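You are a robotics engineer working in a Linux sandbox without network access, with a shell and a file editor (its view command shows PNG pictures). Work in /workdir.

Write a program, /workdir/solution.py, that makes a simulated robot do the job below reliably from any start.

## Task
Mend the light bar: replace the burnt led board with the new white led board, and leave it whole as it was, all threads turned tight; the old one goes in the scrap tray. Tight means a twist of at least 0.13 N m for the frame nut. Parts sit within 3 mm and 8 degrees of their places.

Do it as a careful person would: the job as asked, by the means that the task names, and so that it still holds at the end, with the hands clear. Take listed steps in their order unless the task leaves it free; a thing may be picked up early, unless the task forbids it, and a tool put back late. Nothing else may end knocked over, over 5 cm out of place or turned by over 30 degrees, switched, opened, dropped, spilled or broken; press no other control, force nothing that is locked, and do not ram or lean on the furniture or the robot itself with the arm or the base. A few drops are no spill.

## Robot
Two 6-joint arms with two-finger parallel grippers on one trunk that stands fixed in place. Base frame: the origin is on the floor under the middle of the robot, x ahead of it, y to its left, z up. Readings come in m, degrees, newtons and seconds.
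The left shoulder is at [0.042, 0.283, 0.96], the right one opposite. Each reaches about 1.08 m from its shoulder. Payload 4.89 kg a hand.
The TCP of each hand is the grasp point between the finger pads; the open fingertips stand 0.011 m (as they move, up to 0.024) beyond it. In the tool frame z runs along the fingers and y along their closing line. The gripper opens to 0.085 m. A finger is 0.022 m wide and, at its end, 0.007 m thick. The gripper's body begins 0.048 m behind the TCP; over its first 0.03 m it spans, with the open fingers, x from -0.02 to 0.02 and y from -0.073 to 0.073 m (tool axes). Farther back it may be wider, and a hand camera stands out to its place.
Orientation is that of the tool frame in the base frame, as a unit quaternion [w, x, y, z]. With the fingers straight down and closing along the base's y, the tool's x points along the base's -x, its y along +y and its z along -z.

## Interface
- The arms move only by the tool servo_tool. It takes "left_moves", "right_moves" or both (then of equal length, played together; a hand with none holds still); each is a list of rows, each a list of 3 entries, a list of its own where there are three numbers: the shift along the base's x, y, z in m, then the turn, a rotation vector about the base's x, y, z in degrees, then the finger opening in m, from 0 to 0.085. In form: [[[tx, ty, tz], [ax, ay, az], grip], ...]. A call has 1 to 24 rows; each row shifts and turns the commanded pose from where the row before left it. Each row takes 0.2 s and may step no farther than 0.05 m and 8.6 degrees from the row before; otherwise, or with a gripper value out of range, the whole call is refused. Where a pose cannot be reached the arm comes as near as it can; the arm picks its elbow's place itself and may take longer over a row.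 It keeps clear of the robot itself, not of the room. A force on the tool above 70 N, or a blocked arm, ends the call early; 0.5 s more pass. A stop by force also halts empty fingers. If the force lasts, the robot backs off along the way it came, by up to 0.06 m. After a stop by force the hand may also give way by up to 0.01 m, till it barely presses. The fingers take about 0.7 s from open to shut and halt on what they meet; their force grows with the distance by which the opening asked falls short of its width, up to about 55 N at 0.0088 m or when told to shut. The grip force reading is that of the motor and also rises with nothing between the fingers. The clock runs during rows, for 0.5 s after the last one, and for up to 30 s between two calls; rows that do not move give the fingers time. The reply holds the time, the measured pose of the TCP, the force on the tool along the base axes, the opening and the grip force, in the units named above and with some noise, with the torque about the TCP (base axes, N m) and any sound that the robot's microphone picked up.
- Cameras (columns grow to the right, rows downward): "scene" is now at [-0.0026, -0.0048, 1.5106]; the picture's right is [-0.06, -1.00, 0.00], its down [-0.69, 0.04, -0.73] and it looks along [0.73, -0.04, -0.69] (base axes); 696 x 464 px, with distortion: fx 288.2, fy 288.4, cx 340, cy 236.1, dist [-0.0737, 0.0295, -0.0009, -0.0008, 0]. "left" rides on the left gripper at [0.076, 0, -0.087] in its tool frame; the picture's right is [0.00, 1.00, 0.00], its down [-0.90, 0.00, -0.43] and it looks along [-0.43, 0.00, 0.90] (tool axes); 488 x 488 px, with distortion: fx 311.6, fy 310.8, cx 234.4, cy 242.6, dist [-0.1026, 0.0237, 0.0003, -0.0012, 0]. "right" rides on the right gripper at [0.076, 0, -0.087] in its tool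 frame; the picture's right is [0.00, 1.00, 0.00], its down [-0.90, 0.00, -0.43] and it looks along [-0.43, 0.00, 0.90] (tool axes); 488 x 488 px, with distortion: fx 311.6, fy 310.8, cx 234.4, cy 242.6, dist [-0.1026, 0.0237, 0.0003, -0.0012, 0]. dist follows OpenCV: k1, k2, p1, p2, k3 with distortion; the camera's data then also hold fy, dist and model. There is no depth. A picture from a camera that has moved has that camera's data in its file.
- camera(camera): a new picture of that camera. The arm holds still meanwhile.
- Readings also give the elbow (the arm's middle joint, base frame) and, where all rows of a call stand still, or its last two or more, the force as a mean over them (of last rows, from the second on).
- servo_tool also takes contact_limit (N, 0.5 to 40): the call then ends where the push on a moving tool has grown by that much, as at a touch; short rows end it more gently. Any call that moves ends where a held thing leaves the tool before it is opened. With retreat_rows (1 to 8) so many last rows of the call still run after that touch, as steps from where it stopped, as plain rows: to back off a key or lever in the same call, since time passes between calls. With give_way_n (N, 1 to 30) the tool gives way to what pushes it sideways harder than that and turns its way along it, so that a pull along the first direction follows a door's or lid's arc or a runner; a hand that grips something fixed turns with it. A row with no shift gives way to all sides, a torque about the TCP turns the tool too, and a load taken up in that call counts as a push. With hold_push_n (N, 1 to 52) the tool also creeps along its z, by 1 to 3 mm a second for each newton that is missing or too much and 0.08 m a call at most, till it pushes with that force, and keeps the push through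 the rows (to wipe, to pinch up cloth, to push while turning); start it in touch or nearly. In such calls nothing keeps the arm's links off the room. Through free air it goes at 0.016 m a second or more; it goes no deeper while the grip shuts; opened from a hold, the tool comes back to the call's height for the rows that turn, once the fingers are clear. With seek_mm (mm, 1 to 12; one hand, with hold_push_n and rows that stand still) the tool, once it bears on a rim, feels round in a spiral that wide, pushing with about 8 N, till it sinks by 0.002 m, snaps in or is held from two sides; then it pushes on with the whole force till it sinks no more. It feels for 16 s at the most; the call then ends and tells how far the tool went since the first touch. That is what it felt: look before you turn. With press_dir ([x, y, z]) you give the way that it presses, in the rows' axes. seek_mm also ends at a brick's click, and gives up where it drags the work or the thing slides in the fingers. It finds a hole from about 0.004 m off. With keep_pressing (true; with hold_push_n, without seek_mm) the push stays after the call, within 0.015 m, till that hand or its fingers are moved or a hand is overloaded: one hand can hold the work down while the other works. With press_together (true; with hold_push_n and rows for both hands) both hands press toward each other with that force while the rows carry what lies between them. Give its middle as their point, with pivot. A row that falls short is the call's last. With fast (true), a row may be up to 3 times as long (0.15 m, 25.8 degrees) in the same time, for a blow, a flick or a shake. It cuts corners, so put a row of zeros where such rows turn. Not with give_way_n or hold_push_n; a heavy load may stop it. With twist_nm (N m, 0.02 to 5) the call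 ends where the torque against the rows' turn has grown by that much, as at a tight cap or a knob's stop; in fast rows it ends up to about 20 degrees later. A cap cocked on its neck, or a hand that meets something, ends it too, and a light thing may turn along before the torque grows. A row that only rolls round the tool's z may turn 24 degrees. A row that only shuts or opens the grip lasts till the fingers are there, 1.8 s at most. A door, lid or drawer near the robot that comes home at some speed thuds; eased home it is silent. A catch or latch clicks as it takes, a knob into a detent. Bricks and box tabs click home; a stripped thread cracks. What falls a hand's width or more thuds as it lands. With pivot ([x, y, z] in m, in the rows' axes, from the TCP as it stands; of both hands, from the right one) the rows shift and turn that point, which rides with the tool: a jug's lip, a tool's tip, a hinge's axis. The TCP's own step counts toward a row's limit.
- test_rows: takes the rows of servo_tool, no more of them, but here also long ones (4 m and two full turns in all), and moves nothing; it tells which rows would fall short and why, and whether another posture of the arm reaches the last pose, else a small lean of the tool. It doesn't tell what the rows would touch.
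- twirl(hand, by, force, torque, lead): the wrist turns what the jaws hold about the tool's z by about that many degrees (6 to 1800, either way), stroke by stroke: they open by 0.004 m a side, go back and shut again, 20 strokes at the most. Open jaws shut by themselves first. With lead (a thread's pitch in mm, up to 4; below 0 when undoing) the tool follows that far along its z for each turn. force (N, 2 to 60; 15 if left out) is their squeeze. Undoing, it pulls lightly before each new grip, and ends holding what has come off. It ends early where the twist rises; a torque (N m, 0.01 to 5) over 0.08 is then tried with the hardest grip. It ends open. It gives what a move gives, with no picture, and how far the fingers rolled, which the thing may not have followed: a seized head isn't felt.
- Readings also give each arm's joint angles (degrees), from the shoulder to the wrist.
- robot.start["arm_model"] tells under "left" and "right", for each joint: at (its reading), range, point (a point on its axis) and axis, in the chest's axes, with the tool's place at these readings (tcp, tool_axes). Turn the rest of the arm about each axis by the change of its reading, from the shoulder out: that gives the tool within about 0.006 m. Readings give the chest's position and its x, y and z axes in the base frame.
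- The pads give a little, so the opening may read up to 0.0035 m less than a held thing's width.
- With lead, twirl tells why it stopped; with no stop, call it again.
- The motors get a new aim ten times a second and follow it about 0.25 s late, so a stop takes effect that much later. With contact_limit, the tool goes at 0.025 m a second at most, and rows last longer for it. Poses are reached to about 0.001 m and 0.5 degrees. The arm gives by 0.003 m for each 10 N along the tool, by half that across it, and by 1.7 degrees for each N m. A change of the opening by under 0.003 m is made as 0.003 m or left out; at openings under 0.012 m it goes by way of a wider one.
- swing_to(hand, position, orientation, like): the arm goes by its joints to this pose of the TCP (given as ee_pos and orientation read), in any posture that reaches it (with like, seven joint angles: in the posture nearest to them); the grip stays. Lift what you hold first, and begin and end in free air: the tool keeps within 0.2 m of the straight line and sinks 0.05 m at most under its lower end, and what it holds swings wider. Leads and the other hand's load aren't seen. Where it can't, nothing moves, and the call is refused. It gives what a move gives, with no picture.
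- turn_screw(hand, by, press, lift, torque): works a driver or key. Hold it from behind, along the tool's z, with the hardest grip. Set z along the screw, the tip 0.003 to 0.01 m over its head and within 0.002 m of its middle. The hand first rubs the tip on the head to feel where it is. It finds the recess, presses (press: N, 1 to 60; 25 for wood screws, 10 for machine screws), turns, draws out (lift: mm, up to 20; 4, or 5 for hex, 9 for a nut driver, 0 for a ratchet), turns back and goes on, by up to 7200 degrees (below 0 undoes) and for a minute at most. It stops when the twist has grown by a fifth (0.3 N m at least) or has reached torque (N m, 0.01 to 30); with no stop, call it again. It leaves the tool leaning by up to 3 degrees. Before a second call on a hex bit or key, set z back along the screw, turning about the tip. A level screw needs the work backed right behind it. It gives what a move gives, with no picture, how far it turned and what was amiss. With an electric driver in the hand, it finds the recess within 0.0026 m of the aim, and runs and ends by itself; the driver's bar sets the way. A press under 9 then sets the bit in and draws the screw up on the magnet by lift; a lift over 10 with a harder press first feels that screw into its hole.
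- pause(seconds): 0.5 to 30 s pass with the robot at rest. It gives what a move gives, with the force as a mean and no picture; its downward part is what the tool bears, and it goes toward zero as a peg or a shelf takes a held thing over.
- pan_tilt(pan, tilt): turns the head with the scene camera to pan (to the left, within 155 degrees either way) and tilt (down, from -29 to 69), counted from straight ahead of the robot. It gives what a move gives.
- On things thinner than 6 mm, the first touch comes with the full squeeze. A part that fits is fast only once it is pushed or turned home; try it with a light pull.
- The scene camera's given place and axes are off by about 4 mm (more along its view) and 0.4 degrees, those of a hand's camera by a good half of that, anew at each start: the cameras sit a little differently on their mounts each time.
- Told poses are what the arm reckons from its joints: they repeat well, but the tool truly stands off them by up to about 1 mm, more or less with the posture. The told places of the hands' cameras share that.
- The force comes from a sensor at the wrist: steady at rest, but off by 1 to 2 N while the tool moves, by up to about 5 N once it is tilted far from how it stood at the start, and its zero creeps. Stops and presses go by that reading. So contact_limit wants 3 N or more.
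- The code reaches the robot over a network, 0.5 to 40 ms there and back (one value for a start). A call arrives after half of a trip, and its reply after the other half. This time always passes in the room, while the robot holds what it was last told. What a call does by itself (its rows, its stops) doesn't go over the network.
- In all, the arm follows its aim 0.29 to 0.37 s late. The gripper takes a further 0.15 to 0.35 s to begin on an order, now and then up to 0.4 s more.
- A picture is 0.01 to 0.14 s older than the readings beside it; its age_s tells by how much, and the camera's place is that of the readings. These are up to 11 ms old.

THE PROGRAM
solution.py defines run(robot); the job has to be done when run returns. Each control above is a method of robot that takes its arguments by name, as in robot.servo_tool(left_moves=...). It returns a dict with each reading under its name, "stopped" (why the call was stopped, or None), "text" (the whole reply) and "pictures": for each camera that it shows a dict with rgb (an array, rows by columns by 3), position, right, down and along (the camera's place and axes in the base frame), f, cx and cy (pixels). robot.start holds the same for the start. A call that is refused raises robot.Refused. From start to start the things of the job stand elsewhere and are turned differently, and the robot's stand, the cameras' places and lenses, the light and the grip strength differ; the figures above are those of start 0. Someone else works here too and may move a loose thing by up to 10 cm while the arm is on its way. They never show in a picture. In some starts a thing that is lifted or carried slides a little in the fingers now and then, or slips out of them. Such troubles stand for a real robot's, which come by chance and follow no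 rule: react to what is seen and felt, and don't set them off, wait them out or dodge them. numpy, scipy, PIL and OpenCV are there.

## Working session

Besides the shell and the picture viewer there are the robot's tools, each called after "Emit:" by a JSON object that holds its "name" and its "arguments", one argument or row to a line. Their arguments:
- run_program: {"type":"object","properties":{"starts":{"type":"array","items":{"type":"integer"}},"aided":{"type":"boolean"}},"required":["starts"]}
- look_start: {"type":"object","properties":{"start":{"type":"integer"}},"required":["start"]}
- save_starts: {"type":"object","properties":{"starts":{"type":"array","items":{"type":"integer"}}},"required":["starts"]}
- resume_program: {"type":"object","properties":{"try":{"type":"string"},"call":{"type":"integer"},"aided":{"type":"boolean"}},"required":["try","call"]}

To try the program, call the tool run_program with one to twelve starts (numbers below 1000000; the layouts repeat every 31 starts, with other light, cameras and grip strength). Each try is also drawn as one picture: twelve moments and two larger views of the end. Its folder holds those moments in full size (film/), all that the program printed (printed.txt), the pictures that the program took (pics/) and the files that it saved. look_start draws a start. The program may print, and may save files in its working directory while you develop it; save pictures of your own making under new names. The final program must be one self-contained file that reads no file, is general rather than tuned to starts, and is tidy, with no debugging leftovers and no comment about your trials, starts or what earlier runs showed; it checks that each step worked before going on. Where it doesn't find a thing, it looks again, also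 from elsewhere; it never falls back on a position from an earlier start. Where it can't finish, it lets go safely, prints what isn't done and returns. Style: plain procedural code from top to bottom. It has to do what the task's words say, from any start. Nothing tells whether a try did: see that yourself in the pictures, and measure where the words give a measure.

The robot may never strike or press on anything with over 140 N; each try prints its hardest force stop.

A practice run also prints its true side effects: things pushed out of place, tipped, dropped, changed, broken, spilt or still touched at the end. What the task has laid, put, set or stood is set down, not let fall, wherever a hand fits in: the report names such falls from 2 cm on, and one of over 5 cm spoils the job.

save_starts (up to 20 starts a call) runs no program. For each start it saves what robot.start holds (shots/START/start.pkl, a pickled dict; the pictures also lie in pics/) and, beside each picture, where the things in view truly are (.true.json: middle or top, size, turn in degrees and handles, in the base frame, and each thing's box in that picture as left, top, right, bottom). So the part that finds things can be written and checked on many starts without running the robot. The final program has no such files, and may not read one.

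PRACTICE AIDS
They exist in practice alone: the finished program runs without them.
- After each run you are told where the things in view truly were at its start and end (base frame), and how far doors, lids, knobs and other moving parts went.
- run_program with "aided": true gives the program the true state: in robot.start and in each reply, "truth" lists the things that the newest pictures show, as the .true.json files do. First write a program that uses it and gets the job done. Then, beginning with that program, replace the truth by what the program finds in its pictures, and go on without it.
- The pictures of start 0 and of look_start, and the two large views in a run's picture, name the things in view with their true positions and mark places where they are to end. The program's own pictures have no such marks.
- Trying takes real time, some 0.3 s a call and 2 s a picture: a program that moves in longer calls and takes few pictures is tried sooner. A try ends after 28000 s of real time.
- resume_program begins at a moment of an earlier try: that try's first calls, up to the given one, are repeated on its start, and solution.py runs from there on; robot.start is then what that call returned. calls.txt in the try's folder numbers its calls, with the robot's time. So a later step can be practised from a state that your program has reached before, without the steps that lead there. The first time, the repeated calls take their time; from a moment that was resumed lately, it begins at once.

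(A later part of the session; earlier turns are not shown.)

```bash
cd /workdir && for s in 1 24; do echo "--- $s"; awk '/===== drop_test/{f=1} f' runs/020_start$s/log.txt | grep -E 'NOTE|twists|strokes|off seat|lowered|STOP.*(70|above|block)|=====' | cut -c1-200; done; grep -B4 -A3 -E 'STOP' runs/020_start1/log.txt | grep -v 'as much as' | grep -B3 -A3 'STOP' | grep -v twist_nm | cut -c1-260 | head -20
```

```text
--- 1
#81 270.9 ===== drop_test left nut
#95 287.1 NOTE dropped 0
#114 313.3 lowered 1.66 [0.77 0.61 -1.65 0.22 0.06 -0.01]
#118 317.4 NOTE recovered 0 [0.7013 0.1678 0.7600 h-21.4 t0.0] err [-0.67 -1.16 0.54] dyaw 89.6 tilt 90
#135 337.7       . l 12 {'contact_limit': 8} [703.50 167.20 801.20] e  op 12.90 F [-1.20 2.90 7.70] Tz 0.01 el 88.90 STOP stopped in row 3 (left hand): the force on the tool passed its limit at 70 N (
#139 342.5 ===== screw_on left nut
#151 360.4 lowered -3.19 [-0.13 -0.69 3.19 -0.02 -0.11 0.06]
#166 378.1 NOTE stand up left nut
#185 409.2 lowered 4.93 [0.27 0.08 -4.92 0.11 -0.16 -0.16]
#208 444.1 lowered 0.10 [0.16 -0.57 0.07 -0.27 0.28 0.06]
#227 476.7 lowered 1.45 [-0.06 0.63 -1.45 -0.03 -0.18 0.25]
#259 643.7 twists -0.01 [0.00 0.16 0.21 0.23 0.26]
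#259 643.7 strokes 22 0.24
#263 647.9    nut off seat [-0.21 -0.24 1.00]
--- 24
#68 222.0 ===== drop_test left nut
#82 237.9 NOTE dropped 0
#89 246.1 NOTE stand up left nut
#110 280.1 lowered 1.36 [0.62 0.38 -1.34 -0.05 -0.10 -0.06]
#129 306.1 lowered 0.06 [0.01 -0.45 -0.09 0.20 0.07 0.22]
#148 336.3 lowered 0.23 [-0.44 -0.39 -0.22 -0.37 0.12 -0.32]
#152 340.2 NOTE recovered 0 [0.7041 0.2689 0.7596 h-12.9 t0.0] err [1.14 -0.11 0.06] dyaw 29.1 tilt 0
#166 359.3 NOTE dropped 1
#185 383.9 lowered 0.83 [-0.05 0.28 -0.83 -0.02 -0.09 0.15]
#189 387.9 NOTE recovered 1 [0.7039 0.2261 0.7600 h-16.9 t0.0] err [0.86 0.06 0.52] dyaw 48.1 tilt 0
#203 405.8 NOTE dropped 2
#222 429.0 lowered 0.47 [0.26 0.08 -0.48 0.48 -0.18 0.03]
#226 433.0 NOTE recovered 2 [0.7037 0.2259 0.7597 h-16.8 t0.0] err [0.72 -0.13 0.22] dyaw 37.2 tilt 0
#226 433.0 ===== screw_on left nut
#241 453.1 lowered 2.04 [0.12 0.43 -2.04 -0.42 0.10 0.09]
#276 613.9 twists 0.03 [0.00 0.09 0.14 0.10 0.13 0.20 0.19 0.27]
#276 613.9 strokes 22 0.23
#280 617.9    nut off seat [-0.44 0.70 1.32]
#132 333.0       . l 2  [702.70 166.50 824.80] e [0.10 -0.50 -0.10] op 32.40 F [0.00 -0.10 0.20] Tz 0.01 el 88.10  
#133 335.2       . l 8 {'contact_limit': 5} [703.20 166.50 794.70] e [0.60 -0.50 -0.20] op 32.40 F [-0.10 -0.10 -0.40] Tz 0.00 el 89.00  
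#134 336.7       . l 1  [703.20 166.40 796.10] e [0.60 -0.60 1.20] op 18.00 F [-0.90 -1.00 3.10] Tz -0.01 el 89.00  
#135 337.7       . l 12 {'contact_limit': 8} [703.50 167.20 801.20] e  op 12.90 F [-1.20 2.90 7.70] Tz 0.01 el 88.90 STOP stopped in row 3 (left hand): the force on the tool passed its limit at 70 N (the readings are from after the  
#135 337.7 LOST left nut
#136 339.6       . l 1  [703.50 167.30 801.40] e [0.00 0.10 0.20] op 32.40 F [-0.20 0.10 0.10] Tz 0.00 el 88.80  
#137 341.5       . l 6  [703.00 166.30 843.10] e [-0.50 -0.90 -3.10] op 32.40 F [-0.10 -0.10 -0.20] Tz -0.02 el 87.40  
--
#159 368.8       . l 2  [703.90 167.00 821.60] e [0.30 -0.50 -0.30] op 31.50 F [0.10 0.10 0.10] Tz -0.01 el 88.10  
#160 371.1       . l 8 {'contact_limit': 5} [703.30 167.10 792.50] e [-0.30 -0.40 0.60] op 31.50 F [0.10 -0.10 0.20] Tz 0.00 el 89.10  
#161 372.6       . l 1  [703.60 167.10 793.30] e [0.00 -0.40 1.40] op 20.10 F [-1.00 0.00 2.90] Tz -0.01 el 88.70  
#162 374.1       . l 13 {'contact_limit': 8} [703.10 167.20 812.30] e  op 14.40 F [-0.10 -0.20 0.00] Tz -0.02 el 88.20 STOP stopped in row 6 (left hand): the held thing left the tool; the commanded pose is now the measured one 
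#162 374.1 LOST left nut
#163 375.2       . l 1  [703.10 167.20 812.30] e [0.00 0.00 0.00] op 32.40 F [-0.10 -0.10 0.00] Tz -0.02 el 88.20  
#164 377.0       . l 6  [703.00 167.30 857.20] e [-0.10 0.10 -0.10] op 32.40 F [0.10 0.10 -0.20] Tz -0.01 el 86.50  
--
#251 633.7       . l 1  [768.90 125.30 828.60] e [0.00 0.00 0.10] op 29.70 F [0.00 -0.30 -0.10] Tz -0.01 el 72.60  
#255 640.2       . l 9  [768.90 123.90 828.60] e [0.10 -0.40 -0.10] op 20.10 F [0.50 -1.30 0.20] Tz -0.03 el 72.10  
#256 641.1       . l 1  [768.90 124.00 828.60] e [0.10 -0.40 -0.10] op 20.10 F [-0.30 -0.10 0.10] Tz 0.15 el 72.20  
```

```bash
cd /workdir && for s in 5 3; do echo "--- $s"; awk '/NOTE dropped/{f=1} f' runs/020_start$s/log.txt | grep -E 'NOTE|sight|search|grasp|lowered|STOP' | sed 's/STOP stopped in row \([0-9]*\).*/STOP \1/; s/sight left nut/S/; s/dyaw [-0-9.]*//' | cut -c1-150 | head -30; done
```

```text
--- 5
#82 242.9 NOTE dropped 0
#86 246.9 S 1.00 0.99 1.00 [0.7505 0.3018 0.7585 h-9.8 t0.0] err [-0.53 -0.20 -0.97]  tilt 0
#86 246.9 grasp left nut left 0.00 87.04 83.58
#89 249.9 S 0.95 0.99 1.00 [0.7508 0.3020 0.7583 h-9.7 t0.0] err [-0.16 -0.04 -1.19]  tilt 0
#95 258.8 S 1.00 0.99 0.93 [0.7508 0.3013 0.8050 h-9.8 t1.6] err [0.08 -0.74 -1.55]  tilt 0
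#98 263.4 S 1.00 0.99 0.92 [0.7518 0.2323 0.8049 h-15.1 t0.7] err [0.88 -0.72 -0.56]  tilt 2
#101 268.5       . l 8 {'contact_limit': 3.5} [750.50 232.40 795.30] e  op 20.00 F [0.20 -0.10 0.50] Tz 0.02 el 85.80 STOP 8
#101 268.5 lowered 0.54 [0.27 -0.72 -0.55 -0.25 0.29 -0.08]
#105 272.5 S 1.00 0.99 1.00 [0.7516 0.2323 0.7591 h-15.1 t0.0] err [-0.42 -0.74 -0.45]  tilt 0
#105 272.5 NOTE recovered 0 [0.7516 0.2323 0.7591 h-15.1 t0.0] err [-0.42 -0.74 -0.45]  tilt 0
#105 272.5 grasp left nut left 0.00 83.66 69.47
#108 275.0 S 0.97 0.99 1.00 [0.7518 0.2325 0.7586 h-15.2 t0.0] err [-0.24 -0.51 -0.88]  tilt 0
#114 284.4 S 1.00 0.99 0.92 [0.7511 0.2324 0.8061 h-15.1 t1.7] err [0.39 -0.68 -0.44]  tilt 0
#117 288.1 S 0.97 0.99 0.93 [0.7707 0.2777 0.8049 h-11.5 t1.2] err [-0.49 -0.28 -0.59]  tilt 2
#119 290.9 NOTE dropped 1
#123 294.9 S 0.91 0.99 1.00 [0.7753 0.2831 0.7596 h-12.3 t0.0] err [0.34 0.09 0.12]  tilt 0
#123 294.9 grasp left nut left 0.00 81.12 83.58
#126 297.7 S 0.85 0.99 1.00 [0.7756 0.2830 0.7593 h-10.8 t0.0] err [0.59 0.03 -0.15]  tilt 0
#132 306.5 S 0.82 0.99 0.93 [0.7752 0.2833 0.8051 h-11.0 t0.8] err [0.39 -0.71 -0.38]  tilt 0
#135 310.5 S 0.97 0.99 0.92 [0.7521 0.2333 0.8053 h-15.1 t0.6] err [0.24 -0.74 -0.22]  tilt 1
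#138 315.6       . l 8 {'contact_limit': 3.5} [752.30 233.10 796.30] e  op 20.00 F [0.30 -0.70 1.00] Tz 0.00 el 85.50 STOP 8
#138 315.6 lowered 0.87 [-0.28 0.42 -0.86 0.32 -0.14 -0.09]
#142 319.6 S 1.00 0.99 1.00 [0.7528 0.2331 0.7593 h-15.1 t0.0] err [-0.24 0.15 -0.24]  tilt 0
#142 319.6 NOTE recovered 1 [0.7528 0.2331 0.7593 h-15.1 t0.0] err [-0.24 0.15 -0.24]  tilt 0
#142 319.6 grasp left nut left 0.00 83.46 69.47
#145 322.1 S 1.00 0.99 1.00 [0.7529 0.2330 0.7589 h-15.1 t0.0] err [-0.13 0.05 -0.56]  tilt 0
#151 331.5 S 1.00 0.99 0.92 [0.7522 0.2334 0.8053 h-15.1 t1.6] err [0.50 -0.72 -0.20]  tilt 1
#154 336.4 S 0.94 0.99 0.93 [0.8167 0.2786 0.8042 h-11.0 t0.9] err [0.54 -0.44 -1.34]  tilt 2
#156 339.1 NOTE dropped 2
#160 343.1 S 0.00 0.01 1.00 [0.8152 0.2740 0.7594 h-10.5 t0.0] err [56.21 28.03 0.94]  tilt 71
--- 3
#82 258.6 NOTE dropped 0
#86 263.1 S 1.00 0.99 1.00 [0.8507 0.2493 0.7582 h-12.3 t0.0] err [-0.28 0.28 -1.33]  tilt 0
#86 263.1 grasp left nut left 0.00 61.55 64.35
#89 266.1 S 1.00 0.99 1.00 [0.8515 0.2492 0.7581 h-12.2 t0.0] err [0.47 0.17 -1.38]  tilt 0
#95 276.3 S 1.00 0.99 0.92 [0.8509 0.2494 0.8051 h-12.2 t1.7] err [0.25 0.36 -1.43]  tilt 0
#98 281.1 S 1.00 0.99 0.93 [0.8525 0.3190 0.8034 h-7.1 t0.0] err [0.51 -0.04 -2.12]  tilt 2
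#101 286.8       . l 8 {'contact_limit': 3.5} [851.60 319.00 794.90] e  op 20.00 F [0.50 0.10 0.40] Tz 0.02 el 66.80 STOP 8
#101 286.8 lowered -0.29 [-0.51 -0.21 0.30 -0.03 -0.00 -0.14]
#105 291.1 S 1.00 0.99 1.00 [0.8523 0.3188 0.7579 h-7.1 t0.0] err [0.33 -0.17 -1.63]  tilt 0
#105 291.1 NOTE recovered 0 [0.8523 0.3188 0.7579 h-7.1 t0.0] err [0.33 -0.17 -1.63]  tilt 0
#105 291.1 grasp left nut left 0.00 64.32 39.16
#108 293.8 S 0.98 0.99 1.00 [0.8525 0.3188 0.7577 h-7.3 t0.0] err [0.46 -0.17 -1.78]  tilt 0
#114 303.6 S 1.00 0.99 0.93 [0.8530 0.3189 0.8041 h-7.1 t1.8] err [0.32 -0.09 -2.39]  tilt 0
#117 306.9 S 0.94 0.99 0.93 [0.8692 0.2904 0.8043 h-8.9 t0.4] err [0.30 0.33 -2.23]  tilt 2
#119 309.9 NOTE dropped 1
#123 314.2 S 0.09 0.13 1.00 [0.8679 0.2856 0.7593 h-9.2 t0.0] err [0.93 17.62 -0.25]  tilt 90
#123 314.2 search left nut
#123 314.2 S 0.50 0.95 1.00 [0.8698 0.2638 0.7794 h180.0 t180.0] err [2.82 -4.16 -1.09]  tilt 90
#123 314.2 S 0.24 0.74 1.00 [0.8515 0.2662 0.7963 h45.1 t78.9] err [-8.59 5.81 28.37]  tilt 90
#126 318.5 S 0.52 0.88 1.00 [0.8650 0.2664 0.7583 h0.0 t0.0] err [-1.98 -1.61 -1.16]  tilt 90
#126 318.5 grasp left nut left 0.00 58.54 64.35
#129 322.8 S 0.36 0.86 1.00 [0.8837 0.2642 0.7648 h-179.7 t83.7] err [6.30 -3.57 -4.07]  tilt 90
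#129 322.8 search left nut
#129 322.8 S 0.39 0.85 1.00 [0.8658 0.2671 0.7586 h0.0 t0.0] err [-1.16 -0.92 -0.95]  tilt 90
#132 326.4 S 0.52 0.89 1.00 [0.8653 0.2660 0.7584 h0.0 t0.0] err [-1.66 -2.04 -1.15]  tilt 90
#132 326.4 grasp left nut left 0.00 58.43 64.35
#135 330.6 S 0.40 0.93 1.00 [0.8707 0.2640 0.7791 h-180.0 t180.0] err [3.75 -4.01 -1.39]  tilt 90
#135 330.6 search left nut
#135 330.6 S 0.37 0.85 1.00 [0.8660 0.2671 0.7584 h-0.0 t0.0] err [-1.04 -0.94 -1.08]  tilt 90
#138 334.3 S 0.61 0.88 1.00 [0.8646 0.2663 0.7584 h0.0 t0.0] err [-2.40 -1.71 -1.08]  tilt 90
```

```bash
cd /workdir && ls && wc -l src/*.py && cat build.sh
```

```text
__pycache__
a.png
b.png
build.sh
ds.py
ev.py
exp_drop.py
lib2.py
lib_explore.py
m0.png
m12.png
m24.png
mont.py
mounts.pkl
moved.py
o.png
pics
pv.py
runs
rv.py
shots
solution.py
src
start0
t1.py
t10.py
t11.py
t2.py
t3.py
t4.py
t5.py
t6.py
t7.py
t8.py
t9.py
tab.py
   51 src/a_geom.py
   99 src/b_shapes.py
  214 src/c_view.py
  182 src/d_arm.py
  643 src/e_task.py
   45 src/z_dev.py
 1234 total
#!/bin/bash
# build.sh [final]: concatenates src/ into solution.py
cd /workdir
if [ "$1" = final ]; then cat src/[a-y]_*.py | grep -v '#D$' > solution.py; else cat src/[a-z]_*.py > solution.py; fi
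python3 -m py_compile solution.py && wc -l solution.py
```

```bash
cd /workdir && cat src/a_geom.py src/b_shapes.py src/c_view.py
```

```text
import cv2
import numpy as np
from scipy import ndimage
from scipy.spatial.transform import Rotation

# ---------------------------------------------------------------- poses (4 x 4 matrices)

def shift(x=0.0, y=0.0, z=0.0):
    pose = np.eye(4)
    pose[:3, 3] = x, y, z
    return pose


def turn(x=0.0, y=0.0, z=0.0):
    """The pose that turns by a rotation vector given in degrees."""
    pose = np.eye(4)
    pose[:3, :3] = Rotation.from_rotvec([x, y, z], degrees=True).as_matrix()
    return pose


def inverse(pose):
    return np.linalg.inv(pose)


def carry(pose, points):
    return np.asarray(points) @ pose[:3, :3].T + pose[:3, 3]


def turn_between(a, b):
    """The rotation vector in degrees, in base axes, that turns pose a into pose b."""
    return Rotation.from_matrix(b[:3, :3] @ a[:3, :3].T).as_rotvec(degrees=True)


def heading(pose):
    return np.degrees(np.arctan2(pose[1, 0], pose[0, 0]))


def tilt(pose):
    return np.degrees(np.arccos(np.clip(pose[2, 2], -1, 1)))


def gap(a, b):
    return np.linalg.norm(a[:3, 3] - b[:3, 3])


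def tip_length(opening):
    """How far the fingertips stand beyond the TCP."""
    return np.interp(opening, [0.02, 0.03, 0.04, 0.056, 0.07, 0.085],
                     [0.0244, 0.0239, 0.0228, 0.0200, 0.0165, 0.011])


# ---------------------------------------------------------------- shapes of the parts
# A shape is a list of convex pieces (material, corner points), in the order in which they cover
# each other. Its origin is the middle of its underside and its x runs along its length.

MAT, DARK, WHITE, RED, YELLOW, ORANGE, TAN, HOLE, UNSURE = range(9)


def box(x, y, z):
    return np.array([(a, b, c) for a in x for b in y for c in z]) / 1000


def disc(x, y, z, radius):
    angles = np.linspace(0, 2 * np.pi, 24, endpoint=False)
    return np.array([(x + radius * np.cos(a), y + radius * np.sin(a), c) for a in angles for c in z]) / 1000


def rounded(length, width, z, radius):
    return np.vstack([disc(a * (length / 2 - radius), b * (width / 2 - radius), z, radius)
                      for a in (-1, 1) for b in (-1, 1)])


def ring(material, outer, inner, z):
    """A rectangular ring, given by the half sizes of its outside and of its opening."""
    (ox, oy), (ix, iy) = outer, inner
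    return ([(material, box((-ox, ox), (s * iy, s * oy), z)) for s in (-1, 1)]
            + [(material, box((s * ix, s * ox), (-oy, oy), z)) for s in (-1, 1)])


def dome(foot):
    layers = [rounded(126 + 10 * np.cos(a), 28.3 + 10 * np.cos(a), [18.4 + 5 * np.sin(a)], 4.5 * np.cos(a))
              for a in np.radians([0, 22, 45, 68, 90])]
    return [(WHITE, np.vstack(layers + [rounded(136, 38.3, [foot], 4.5)]))]


def placed(shape, pose):
    return [(material, carry(pose, points)) for material, points in shape]


def studs(foot):
    return [(UNSURE, disc(x, 0, (foot, 38), 3)) for x in (-86, 86)]


LEDS = [box((s * x - 2.5, s * x + 2.5), (y - 2.5, y + 2.5), (2, 2.6))
        for s in (-1, 1) for x in (18, 28, 38, 48) for y in (-12, 0, 12)]
PLATE = box((-67, 67), (-20, 20), (0, 2))
BLOCK = [(DARK, box((-9, 9), (-11, 11), (2, 13)))]
PIN_HOLES = [(UNSURE, disc(x, 0, [2], 3.3)) for x in (-58, 58)]
NEW_BOARD = [(WHITE, PLATE)] + [(YELLOW, led) for led in LEDS] + PIN_HOLES + BLOCK
OLD_BOARD = ([(TAN, PLATE)] + [(UNSURE, box((s * 12, s * 53), (-17, 17), [2])) for s in (-1, 1)]
             + PIN_HOLES + BLOCK)
FLANGE = [(WHITE, box((-96, 96), (-25, 25), (0, 3)))]
DIFFUSER = FLANGE + [(HOLE, disc(x, 0, [3], 3.2)) for x in (-86, 86)] + dome(3)
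FRAME_RING = ring(DARK, (100, 28), (69, 20), (0, 10))
FRAME = [(DARK, box((-100, 100), (-28, 28), (0, 10))), (UNSURE, box((-70, 70), (-21, 21), [10]))]
NUT = [(RED, disc(0, 0, (0, 12), 5.9)), (RED, disc(0, 0, (12, 21), 10.2))]
TRAY = [(YELLOW, np.vstack([rounded(176, 81, [0], 6), rounded(180, 85, (3, 26), 8)]))]
BODY = [(DARK, np.vstack([box((-100, 100), (-27.4, 27.4), [0]), box((-100, 100), (-28, 28), [20])]))]
RIM = ring(DARK, (100, 28), (71, 23.5), [20])
JIG = [(ORANGE, box((a * x0, a * 107), (b * y0, b * 35), (0, 8)))
       for a in (-1, 1) for b in (-1, 1) for x0, y0 in ((84, 29), (101, 10))]

BOARD_SEAT = shift(z=0.006)
DIFFUSER_SEAT = shift(z=0.020)
FRAME_SEAT = shift(z=0.023)
NUT_SEATS = [shift(x, 0, 0.033) for x in (0.086, -0.086)]

EMPTY_BAR = JIG + BODY + studs(20)
BAR_WITH_OLD = JIG + BODY + placed(OLD_BOARD, BOARD_SEAT) + RIM + studs(20)
BAR_WITH_NEW = JIG + BODY + placed(NEW_BOARD, BOARD_SEAT) + RIM + studs(20)
BAR_WITH_DIFFUSER = JIG + BODY + placed(FLANGE + dome(3), DIFFUSER_SEAT) + studs(23)
BAR_WITH_FRAME = JIG + BODY + placed(FRAME_RING, FRAME_SEAT) + placed(dome(13), DIFFUSER_SEAT) + studs(33)
WHOLE_BAR = BAR_WITH_FRAME + placed(NUT, NUT_SEATS[0]) + placed(NUT, NUT_SEATS[1])


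def pads(opening):
    """The rubber pads on their metal plates, in the tool frame."""
    y, tip = 500 * opening, 1000 * tip_length(opening)
    face = [(s * (6 + 5 * np.cos(a)), tip - 5 + 5 * np.sin(a)) for s in (-1, 1) for a in np.radians([0, 30, 60, 90])]
    face += [(-11, tip - 37.5), (11, tip - 37.5)]
    return [piece for s in (-1, 1) for piece in (
        (UNSURE, box((-8, 8), (s * (y + 6), s * (y + 17)), (tip - 60, tip - 7))),
        (UNSURE, box((-11, 11), (s * (y + 3), s * (y + 8)), (tip - 37.5, tip))),
        (DARK, np.array([(x, s * (y + t), z) for x, z in face for t in (0, 1.3)]) / 1000))]


def gripper(opening):
    """Pieces that cover the gripper with a small margin, in the tool frame."""
    y, tip = 500 * opening, 1000 * tip_length(opening)
    pieces = [box((-30, 11), (-45, 45), (-80, -48))]
    for s in (-1, 1):
        knuckle = box((-13, 13), (s * (y + 3), s * (y + 19)), (tip - 52, tip - 39))
        elbow = box((-8, 8), (s * (y + 20), s * (y + 38)), (tip - 52, tip - 40))
        pieces += [box((-11.5, 11.5), (s * (y - 0.5), s * (y + 8.5)), (tip - 39, tip)),
                   box((-8, 8), (s * y, s * (y + 15)), (tip - 45, tip - 8)),
                   np.vstack([knuckle, box((-18, 18), (s * 10, s * 40), (-70, -58))]),
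                   np.vstack([elbow, box((-12, 12), (s * 30, s * 90), (-80, -62))])]
    return [(UNSURE, piece) for piece in pieces]


# ---------------------------------------------------------------- pictures

def pixels(view, points):
    q = carry(view['from_base'], points)
    return q[..., :2] / np.maximum(q[..., 2:], 0.005) * view['f'] + view['middle']


def outline(view, points):
    """The pixels of the points, and which of them lie on their hull, in turn."""
    uv = pixels(view, points)
    return uv, cv2.convexHull(uv.astype(np.float32), returnPoints=False)[:, 0]


def paint(view, shape, pose):
    """A picture that holds, for each pixel, the number of the piece seen there, or -1."""
    pieces = np.full(view['rgb'].shape[:2], -1, np.int16)
    for number, (_, points) in enumerate(shape):
        uv, hull = outline(view, carry(pose, points))
        cv2.fillConvexPoly(pieces, np.round(uv[hull] * 16).astype(np.int32), number, shift=4)
    return pieces


def materials(shape, pieces):
    return np.array([material for material, _ in shape] + [-1])[pieces]


def hiding(view, shape, pose):
    """A copy of the view in which what lies behind the shape counts as hidden."""
    return dict(view, hidden=view['hidden'] | (paint(view, shape, pose) >= 0))


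def shown_share(view, shape, pose):
    """How much of the shape lies in the clear part of the view."""
    points = carry(pose, np.vstack([points for _, points in shape]))
    low, high = points.min(axis=0), points.max(axis=0)
    lattice = np.random.default_rng(0).uniform(low, high, (200, 3))
    return 1 - ndimage.map_coordinates(view['hidden'], pixels(view, lattice).T[::-1], order=0, cval=1).mean()


def undistort(picture, pose):
    """A view: the picture without its distortion, with the camera's pose."""
    rows, columns = picture['rgb'].shape[:2]
    size = (columns + 60, rows + 60)
    f, middle = picture['f'], np.array([picture['cx'] + 30, picture['cy'] + 30])
    lens = np.array([[f, 0, picture['cx']], [0, picture.get('fy', f), picture['cy']], [0, 0, 1]])
    plain = np.array([[f, 0, middle[0]], [0, f, middle[1]], [0, 0, 1]])
    u, v = cv2.initUndistortRectifyMap(lens, np.array(picture.get('dist', [0] * 5), float), None, plain,
                                       size, cv2.CV_32FC1)
    rgb = cv2.remap(np.float32(picture['rgb']), u, v, cv2.INTER_CUBIC, borderMode=cv2.BORDER_REPLICATE)
    hidden = (u < 2) | (v < 2) | (u > columns - 3) | (v > rows - 3)
    return dict(rgb=cv2.GaussianBlur(rgb, (0, 0), 0.7).clip(1, 255), hidden=hidden, f=f, middle=middle,
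                pose=pose, from_base=inverse(pose))


# Mean and spread of each material's log brightness, log red over green and log blue over green.
COLOURS = {MAT: ((5.0, -0.21, 0.22), (0.40, 0.065, 0.075)),
           DARK: ((3.75, -0.01, 0.07), (0.42, 0.11, 0.17)),
           WHITE: ((5.35, 0.0, 0.03), (0.36, 0.05, 0.06)),
           RED: ((4.2, 1.35, 0.12), (0.60, 0.42, 0.20)),
           YELLOW: ((5.0, 0.14, -0.95), (0.45, 0.10, 0.33)),
           ORANGE: ((4.7, 0.55, -0.65), (0.45, 0.12, 0.30)),
           TAN: ((4.8, 0.15, -0.27), (0.42, 0.07, 0.11))}
MAT_COLOUR = np.array([130.0, 160.0, 200.0])


def mat_gain(view):
    """The gains that give the mat, the bluest large thing in the view, its own colour."""
    bright = view['rgb'][(view['rgb'][..., 1] > 80) & ~view['hidden']]
    if len(bright) < 500:
        return np.ones(3)
    blueness = bright[:, 2] / bright[:, 0]
    top = np.percentile(blueness, 88)
    gain = MAT_COLOUR / np.median(bright[np.abs(blueness / top - 1) < 0.12], axis=0)
    return gain if 0.7 < gain[2] / gain[0] < 1.4 else np.ones(3)


def classify(view, gain):
    """Adds to the view how likely each pixel is to show each material."""
    rgb = view['rgb'] * np.float32(gain)
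    logs = np.log(rgb + 8)
    features = np.dstack([np.log(rgb.mean(axis=2) + 8), logs[..., 0] - logs[..., 1], logs[..., 2] - logs[..., 1]])
    likely = np.array([np.exp(-0.5 * (((features - np.float32(mean)) / np.float32(spread)) ** 2).sum(axis=2))
                       for mean, spread in COLOURS.values()])
    likely /= likely.sum(axis=0) + 0.002
    view['likely'] = np.concatenate([likely, 1 - likely[[WHITE]]])
    return view


def edge_points(view, shape, pose):
    """Points of the shape on its visible edges, their outward normals in the picture and their materials."""
    pieces = paint(view, shape, pose)
    labels = materials(shape, pieces)
    labels[view['hidden']] = UNSURE
    found = [np.zeros((0, 7))]
    for number, (material, points) in enumerate(shape):
        if material in (UNSURE, ORANGE):
            continue
        uv, hull = outline(view, carry(pose, points))
        loop = np.append(hull, hull[0])
        sides = np.diff(uv[loop], axis=0)
        lengths = np.linalg.norm(sides, axis=1) + 1e-9
        ends = np.cumsum(lengths)
        along = np.arange(1.5, min(ends[-1], 4000), 3.0)
        side = np.searchsorted(ends, along)
        back = ((ends[side] - along) / lengths[side])[:, None]
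        on_edge = points[loop[side]] * back + points[loop[side + 1]] * (1 - back)
        normals = sides[side, ::-1] * [1, -1] / lengths[side, None]
        found.append(np.column_stack([on_edge, normals, np.full((len(side), 2), (material, number))]))
    found = np.vstack(found)
    uv = pixels(view, carry(pose, found[:, :3]))
    inside, outside = ((uv + step * found[:, 3:5]).T[::-1] for step in (-1.2, 1.5))
    own = ndimage.map_coordinates(np.where(view['hidden'], -1, pieces), inside, order=0, cval=-1) == found[:, 6]
    beyond = ndimage.map_coordinates(labels, outside, order=0, cval=UNSURE)
    found = found[own & (beyond != found[:, 5]) & (beyond != UNSURE)]
    return found[:, :3], found[:, 3:5], found[:, 5].astype(int)


def find_edges(view, uv, normals, material, reach):
    """How far along each normal its material ends in the picture, and how clearly (0 to 1)."""
    steps = np.arange(-reach - 2.5, reach + 2.6, 0.5)
    line = np.float32(uv[:, None] + normals[:, None] * steps[:, None])
    rgb = cv2.remap(view['rgb'], line, None, cv2.INTER_LINEAR, borderMode=cv2.BORDER_REPLICATE)
    layer = np.broadcast_to(material[:, None], line.shape[:2])
    likely = ndimage.map_coordinates(view['likely'], [layer, line[..., 1], line[..., 0]], order=1, mode='nearest')
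    slope = np.linalg.norm(rgb[:, 6:-2] - rgb[:, 2:-6], axis=2)
    before, here, after = slope[:, :-2], slope[:, 1:-1], slope[:, 2:]
    clear = (likely[:, :-10] - likely[:, 10:]).clip(0, 1) * (here >= before) * (here > after) * (here > 10)
    best = np.argmax(clear * np.sqrt(here) * np.exp(-0.7 * (steps[5:-5] / reach) ** 2), axis=1)
    before, here, after, clear = (a[np.arange(len(uv)), best] for a in (before, here, after, clear))
    return steps[5:-5][best] + 0.25 * (after - before) / np.maximum(2 * here - before - after, 1e-3), clear


def nudged(pose, change):
    """The pose moved along its own axes (mm) and turned about them (degrees)."""
    return pose @ shift(*change[:3] / 1000) @ turn(*change[3:6])


def fit(view, shape, guess, spread, reaches=(12, 8, 5, 3, 2)):
    """Lays the shape's edges on those in the picture.

    spread says how far the guess may be off (mm and degrees, in its own axes). Returns the pose and
    the share of the shape's visible edges that lie on an edge of the right material.
    """
    change, share = np.zeros(7), 0.0
    stiffness = np.diag(1 / np.append(spread, 0.3) ** 2)
    for reach in reaches:
        points, normals, material = edge_points(view, shape, nudged(guess, change))
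        if len(points) < 12:
            return guess, 0.0

        def across(c):
            return (pixels(view, carry(nudged(guess, c), points)) * normals).sum(axis=1) + c[6]

        uv = pixels(view, carry(nudged(guess, change), points))
        offsets, clear = find_edges(view, uv, normals, material, reach)
        wanted = (uv * normals).sum(axis=1) + offsets
        slopes = np.column_stack([(across(change + step) - across(change)) / 0.01 for step in 0.01 * np.eye(7)])
        for scale in np.array([0.6, 0.4, 0.3, 0.25]) * reach:
            miss = wanted - across(change)
            weights = 0.25 * clear / (1 + (miss / scale) ** 2) ** 2 / max(scale, 0.6) ** 2
            change = change + np.linalg.solve(slopes.T @ (slopes * weights[:, None]) + stiffness,
                                              slopes.T @ (weights * miss) - stiffness @ change)
        share = np.mean((clear > 0.3) & (np.abs(wanted - across(change)) < 1.3))
    return nudged(guess, change), share


def agreement(view, shape, pose):
    """How well the inside of the shape shows its materials: the mean over them, from 0 to 1."""
    labels = materials(shape, paint(view, shape, pose))
    shares = []
    for material in set(material for material, _ in shape) - {UNSURE, HOLE, ORANGE}:
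        area = cv2.erode(np.uint8((labels == material) & ~view['hidden']), np.ones((3, 3))) > 0
        if area.sum() > 8:
            shares.append(view['likely'][material][area].mean())
    return np.mean(shares) if shares else 0.0


def candidates(view, shape, height, region, headings, count=3):
    """The level poses in the region (x0, x1, y0, y1) at which the view looks most like the shape."""
    cell, half = 0.002, 75
    x, y = np.meshgrid(np.arange(*region[:2], cell), np.arange(region[3], region[2], -cell))
    level = height + np.mean(np.vstack([points for _, points in shape])[:, 2])
    uv = np.float32(pixels(view, np.dstack([x, y, np.full_like(x, level)])))
    shown = cv2.remap(np.float32(~view['hidden']), uv, None, cv2.INTER_NEAREST)
    if not shown.any():
        return []
    likely = [cv2.remap(layer, uv, None, cv2.INTER_LINEAR) * shown for layer in view['likely']]

    # The templates are painted by a camera in the same place that looks straight down.
    eye, middle = view['pose'][:3, 3], np.array([x[shown > 0].mean(), y[shown > 0].mean()])
    plan = dict(rgb=np.zeros((2 * half + 1,) * 2), from_base=inverse(shift(*eye) @ turn(180)),
                f=(eye[2] - level) / cell, middle=half + (eye[:2] - middle) * [1, -1] / cell)

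    def mean_under(layer, area):
        kernel = np.float32(area) / area.sum()
        return (cv2.filter2D(likely[layer], -1, kernel, borderType=cv2.BORDER_CONSTANT)
                / np.maximum(cv2.filter2D(shown, -1, kernel, borderType=cv2.BORDER_CONSTANT), 0.7))

    scores = []
    for angle in headings:
        labels = materials(shape, paint(plan, shape, shift(*middle, height) @ turn(z=angle)))
        seen = [m for m in range(HOLE) if (labels == m).any()]
        around = ndimage.binary_dilation(labels >= 0, iterations=5) & ~ndimage.binary_dilation(labels >= 0)
        scores.append(np.mean([mean_under(m, labels == m) for m in seen], axis=0)
                      - 0.5 * mean_under(shape[0][0], around))
    best, angles = np.max(scores, axis=0), np.array(headings)[np.argmax(scores, axis=0)]
    found = []
    while len(found) < count and best.max() > 0.15:
        at = np.unravel_index(np.argmax(best), best.shape)
        found.append(shift(x[at], y[at], height) @ turn(z=angles[at]))
        best[np.hypot(x - x[at], y - y[at]) < 0.02] = 0
    return found
```

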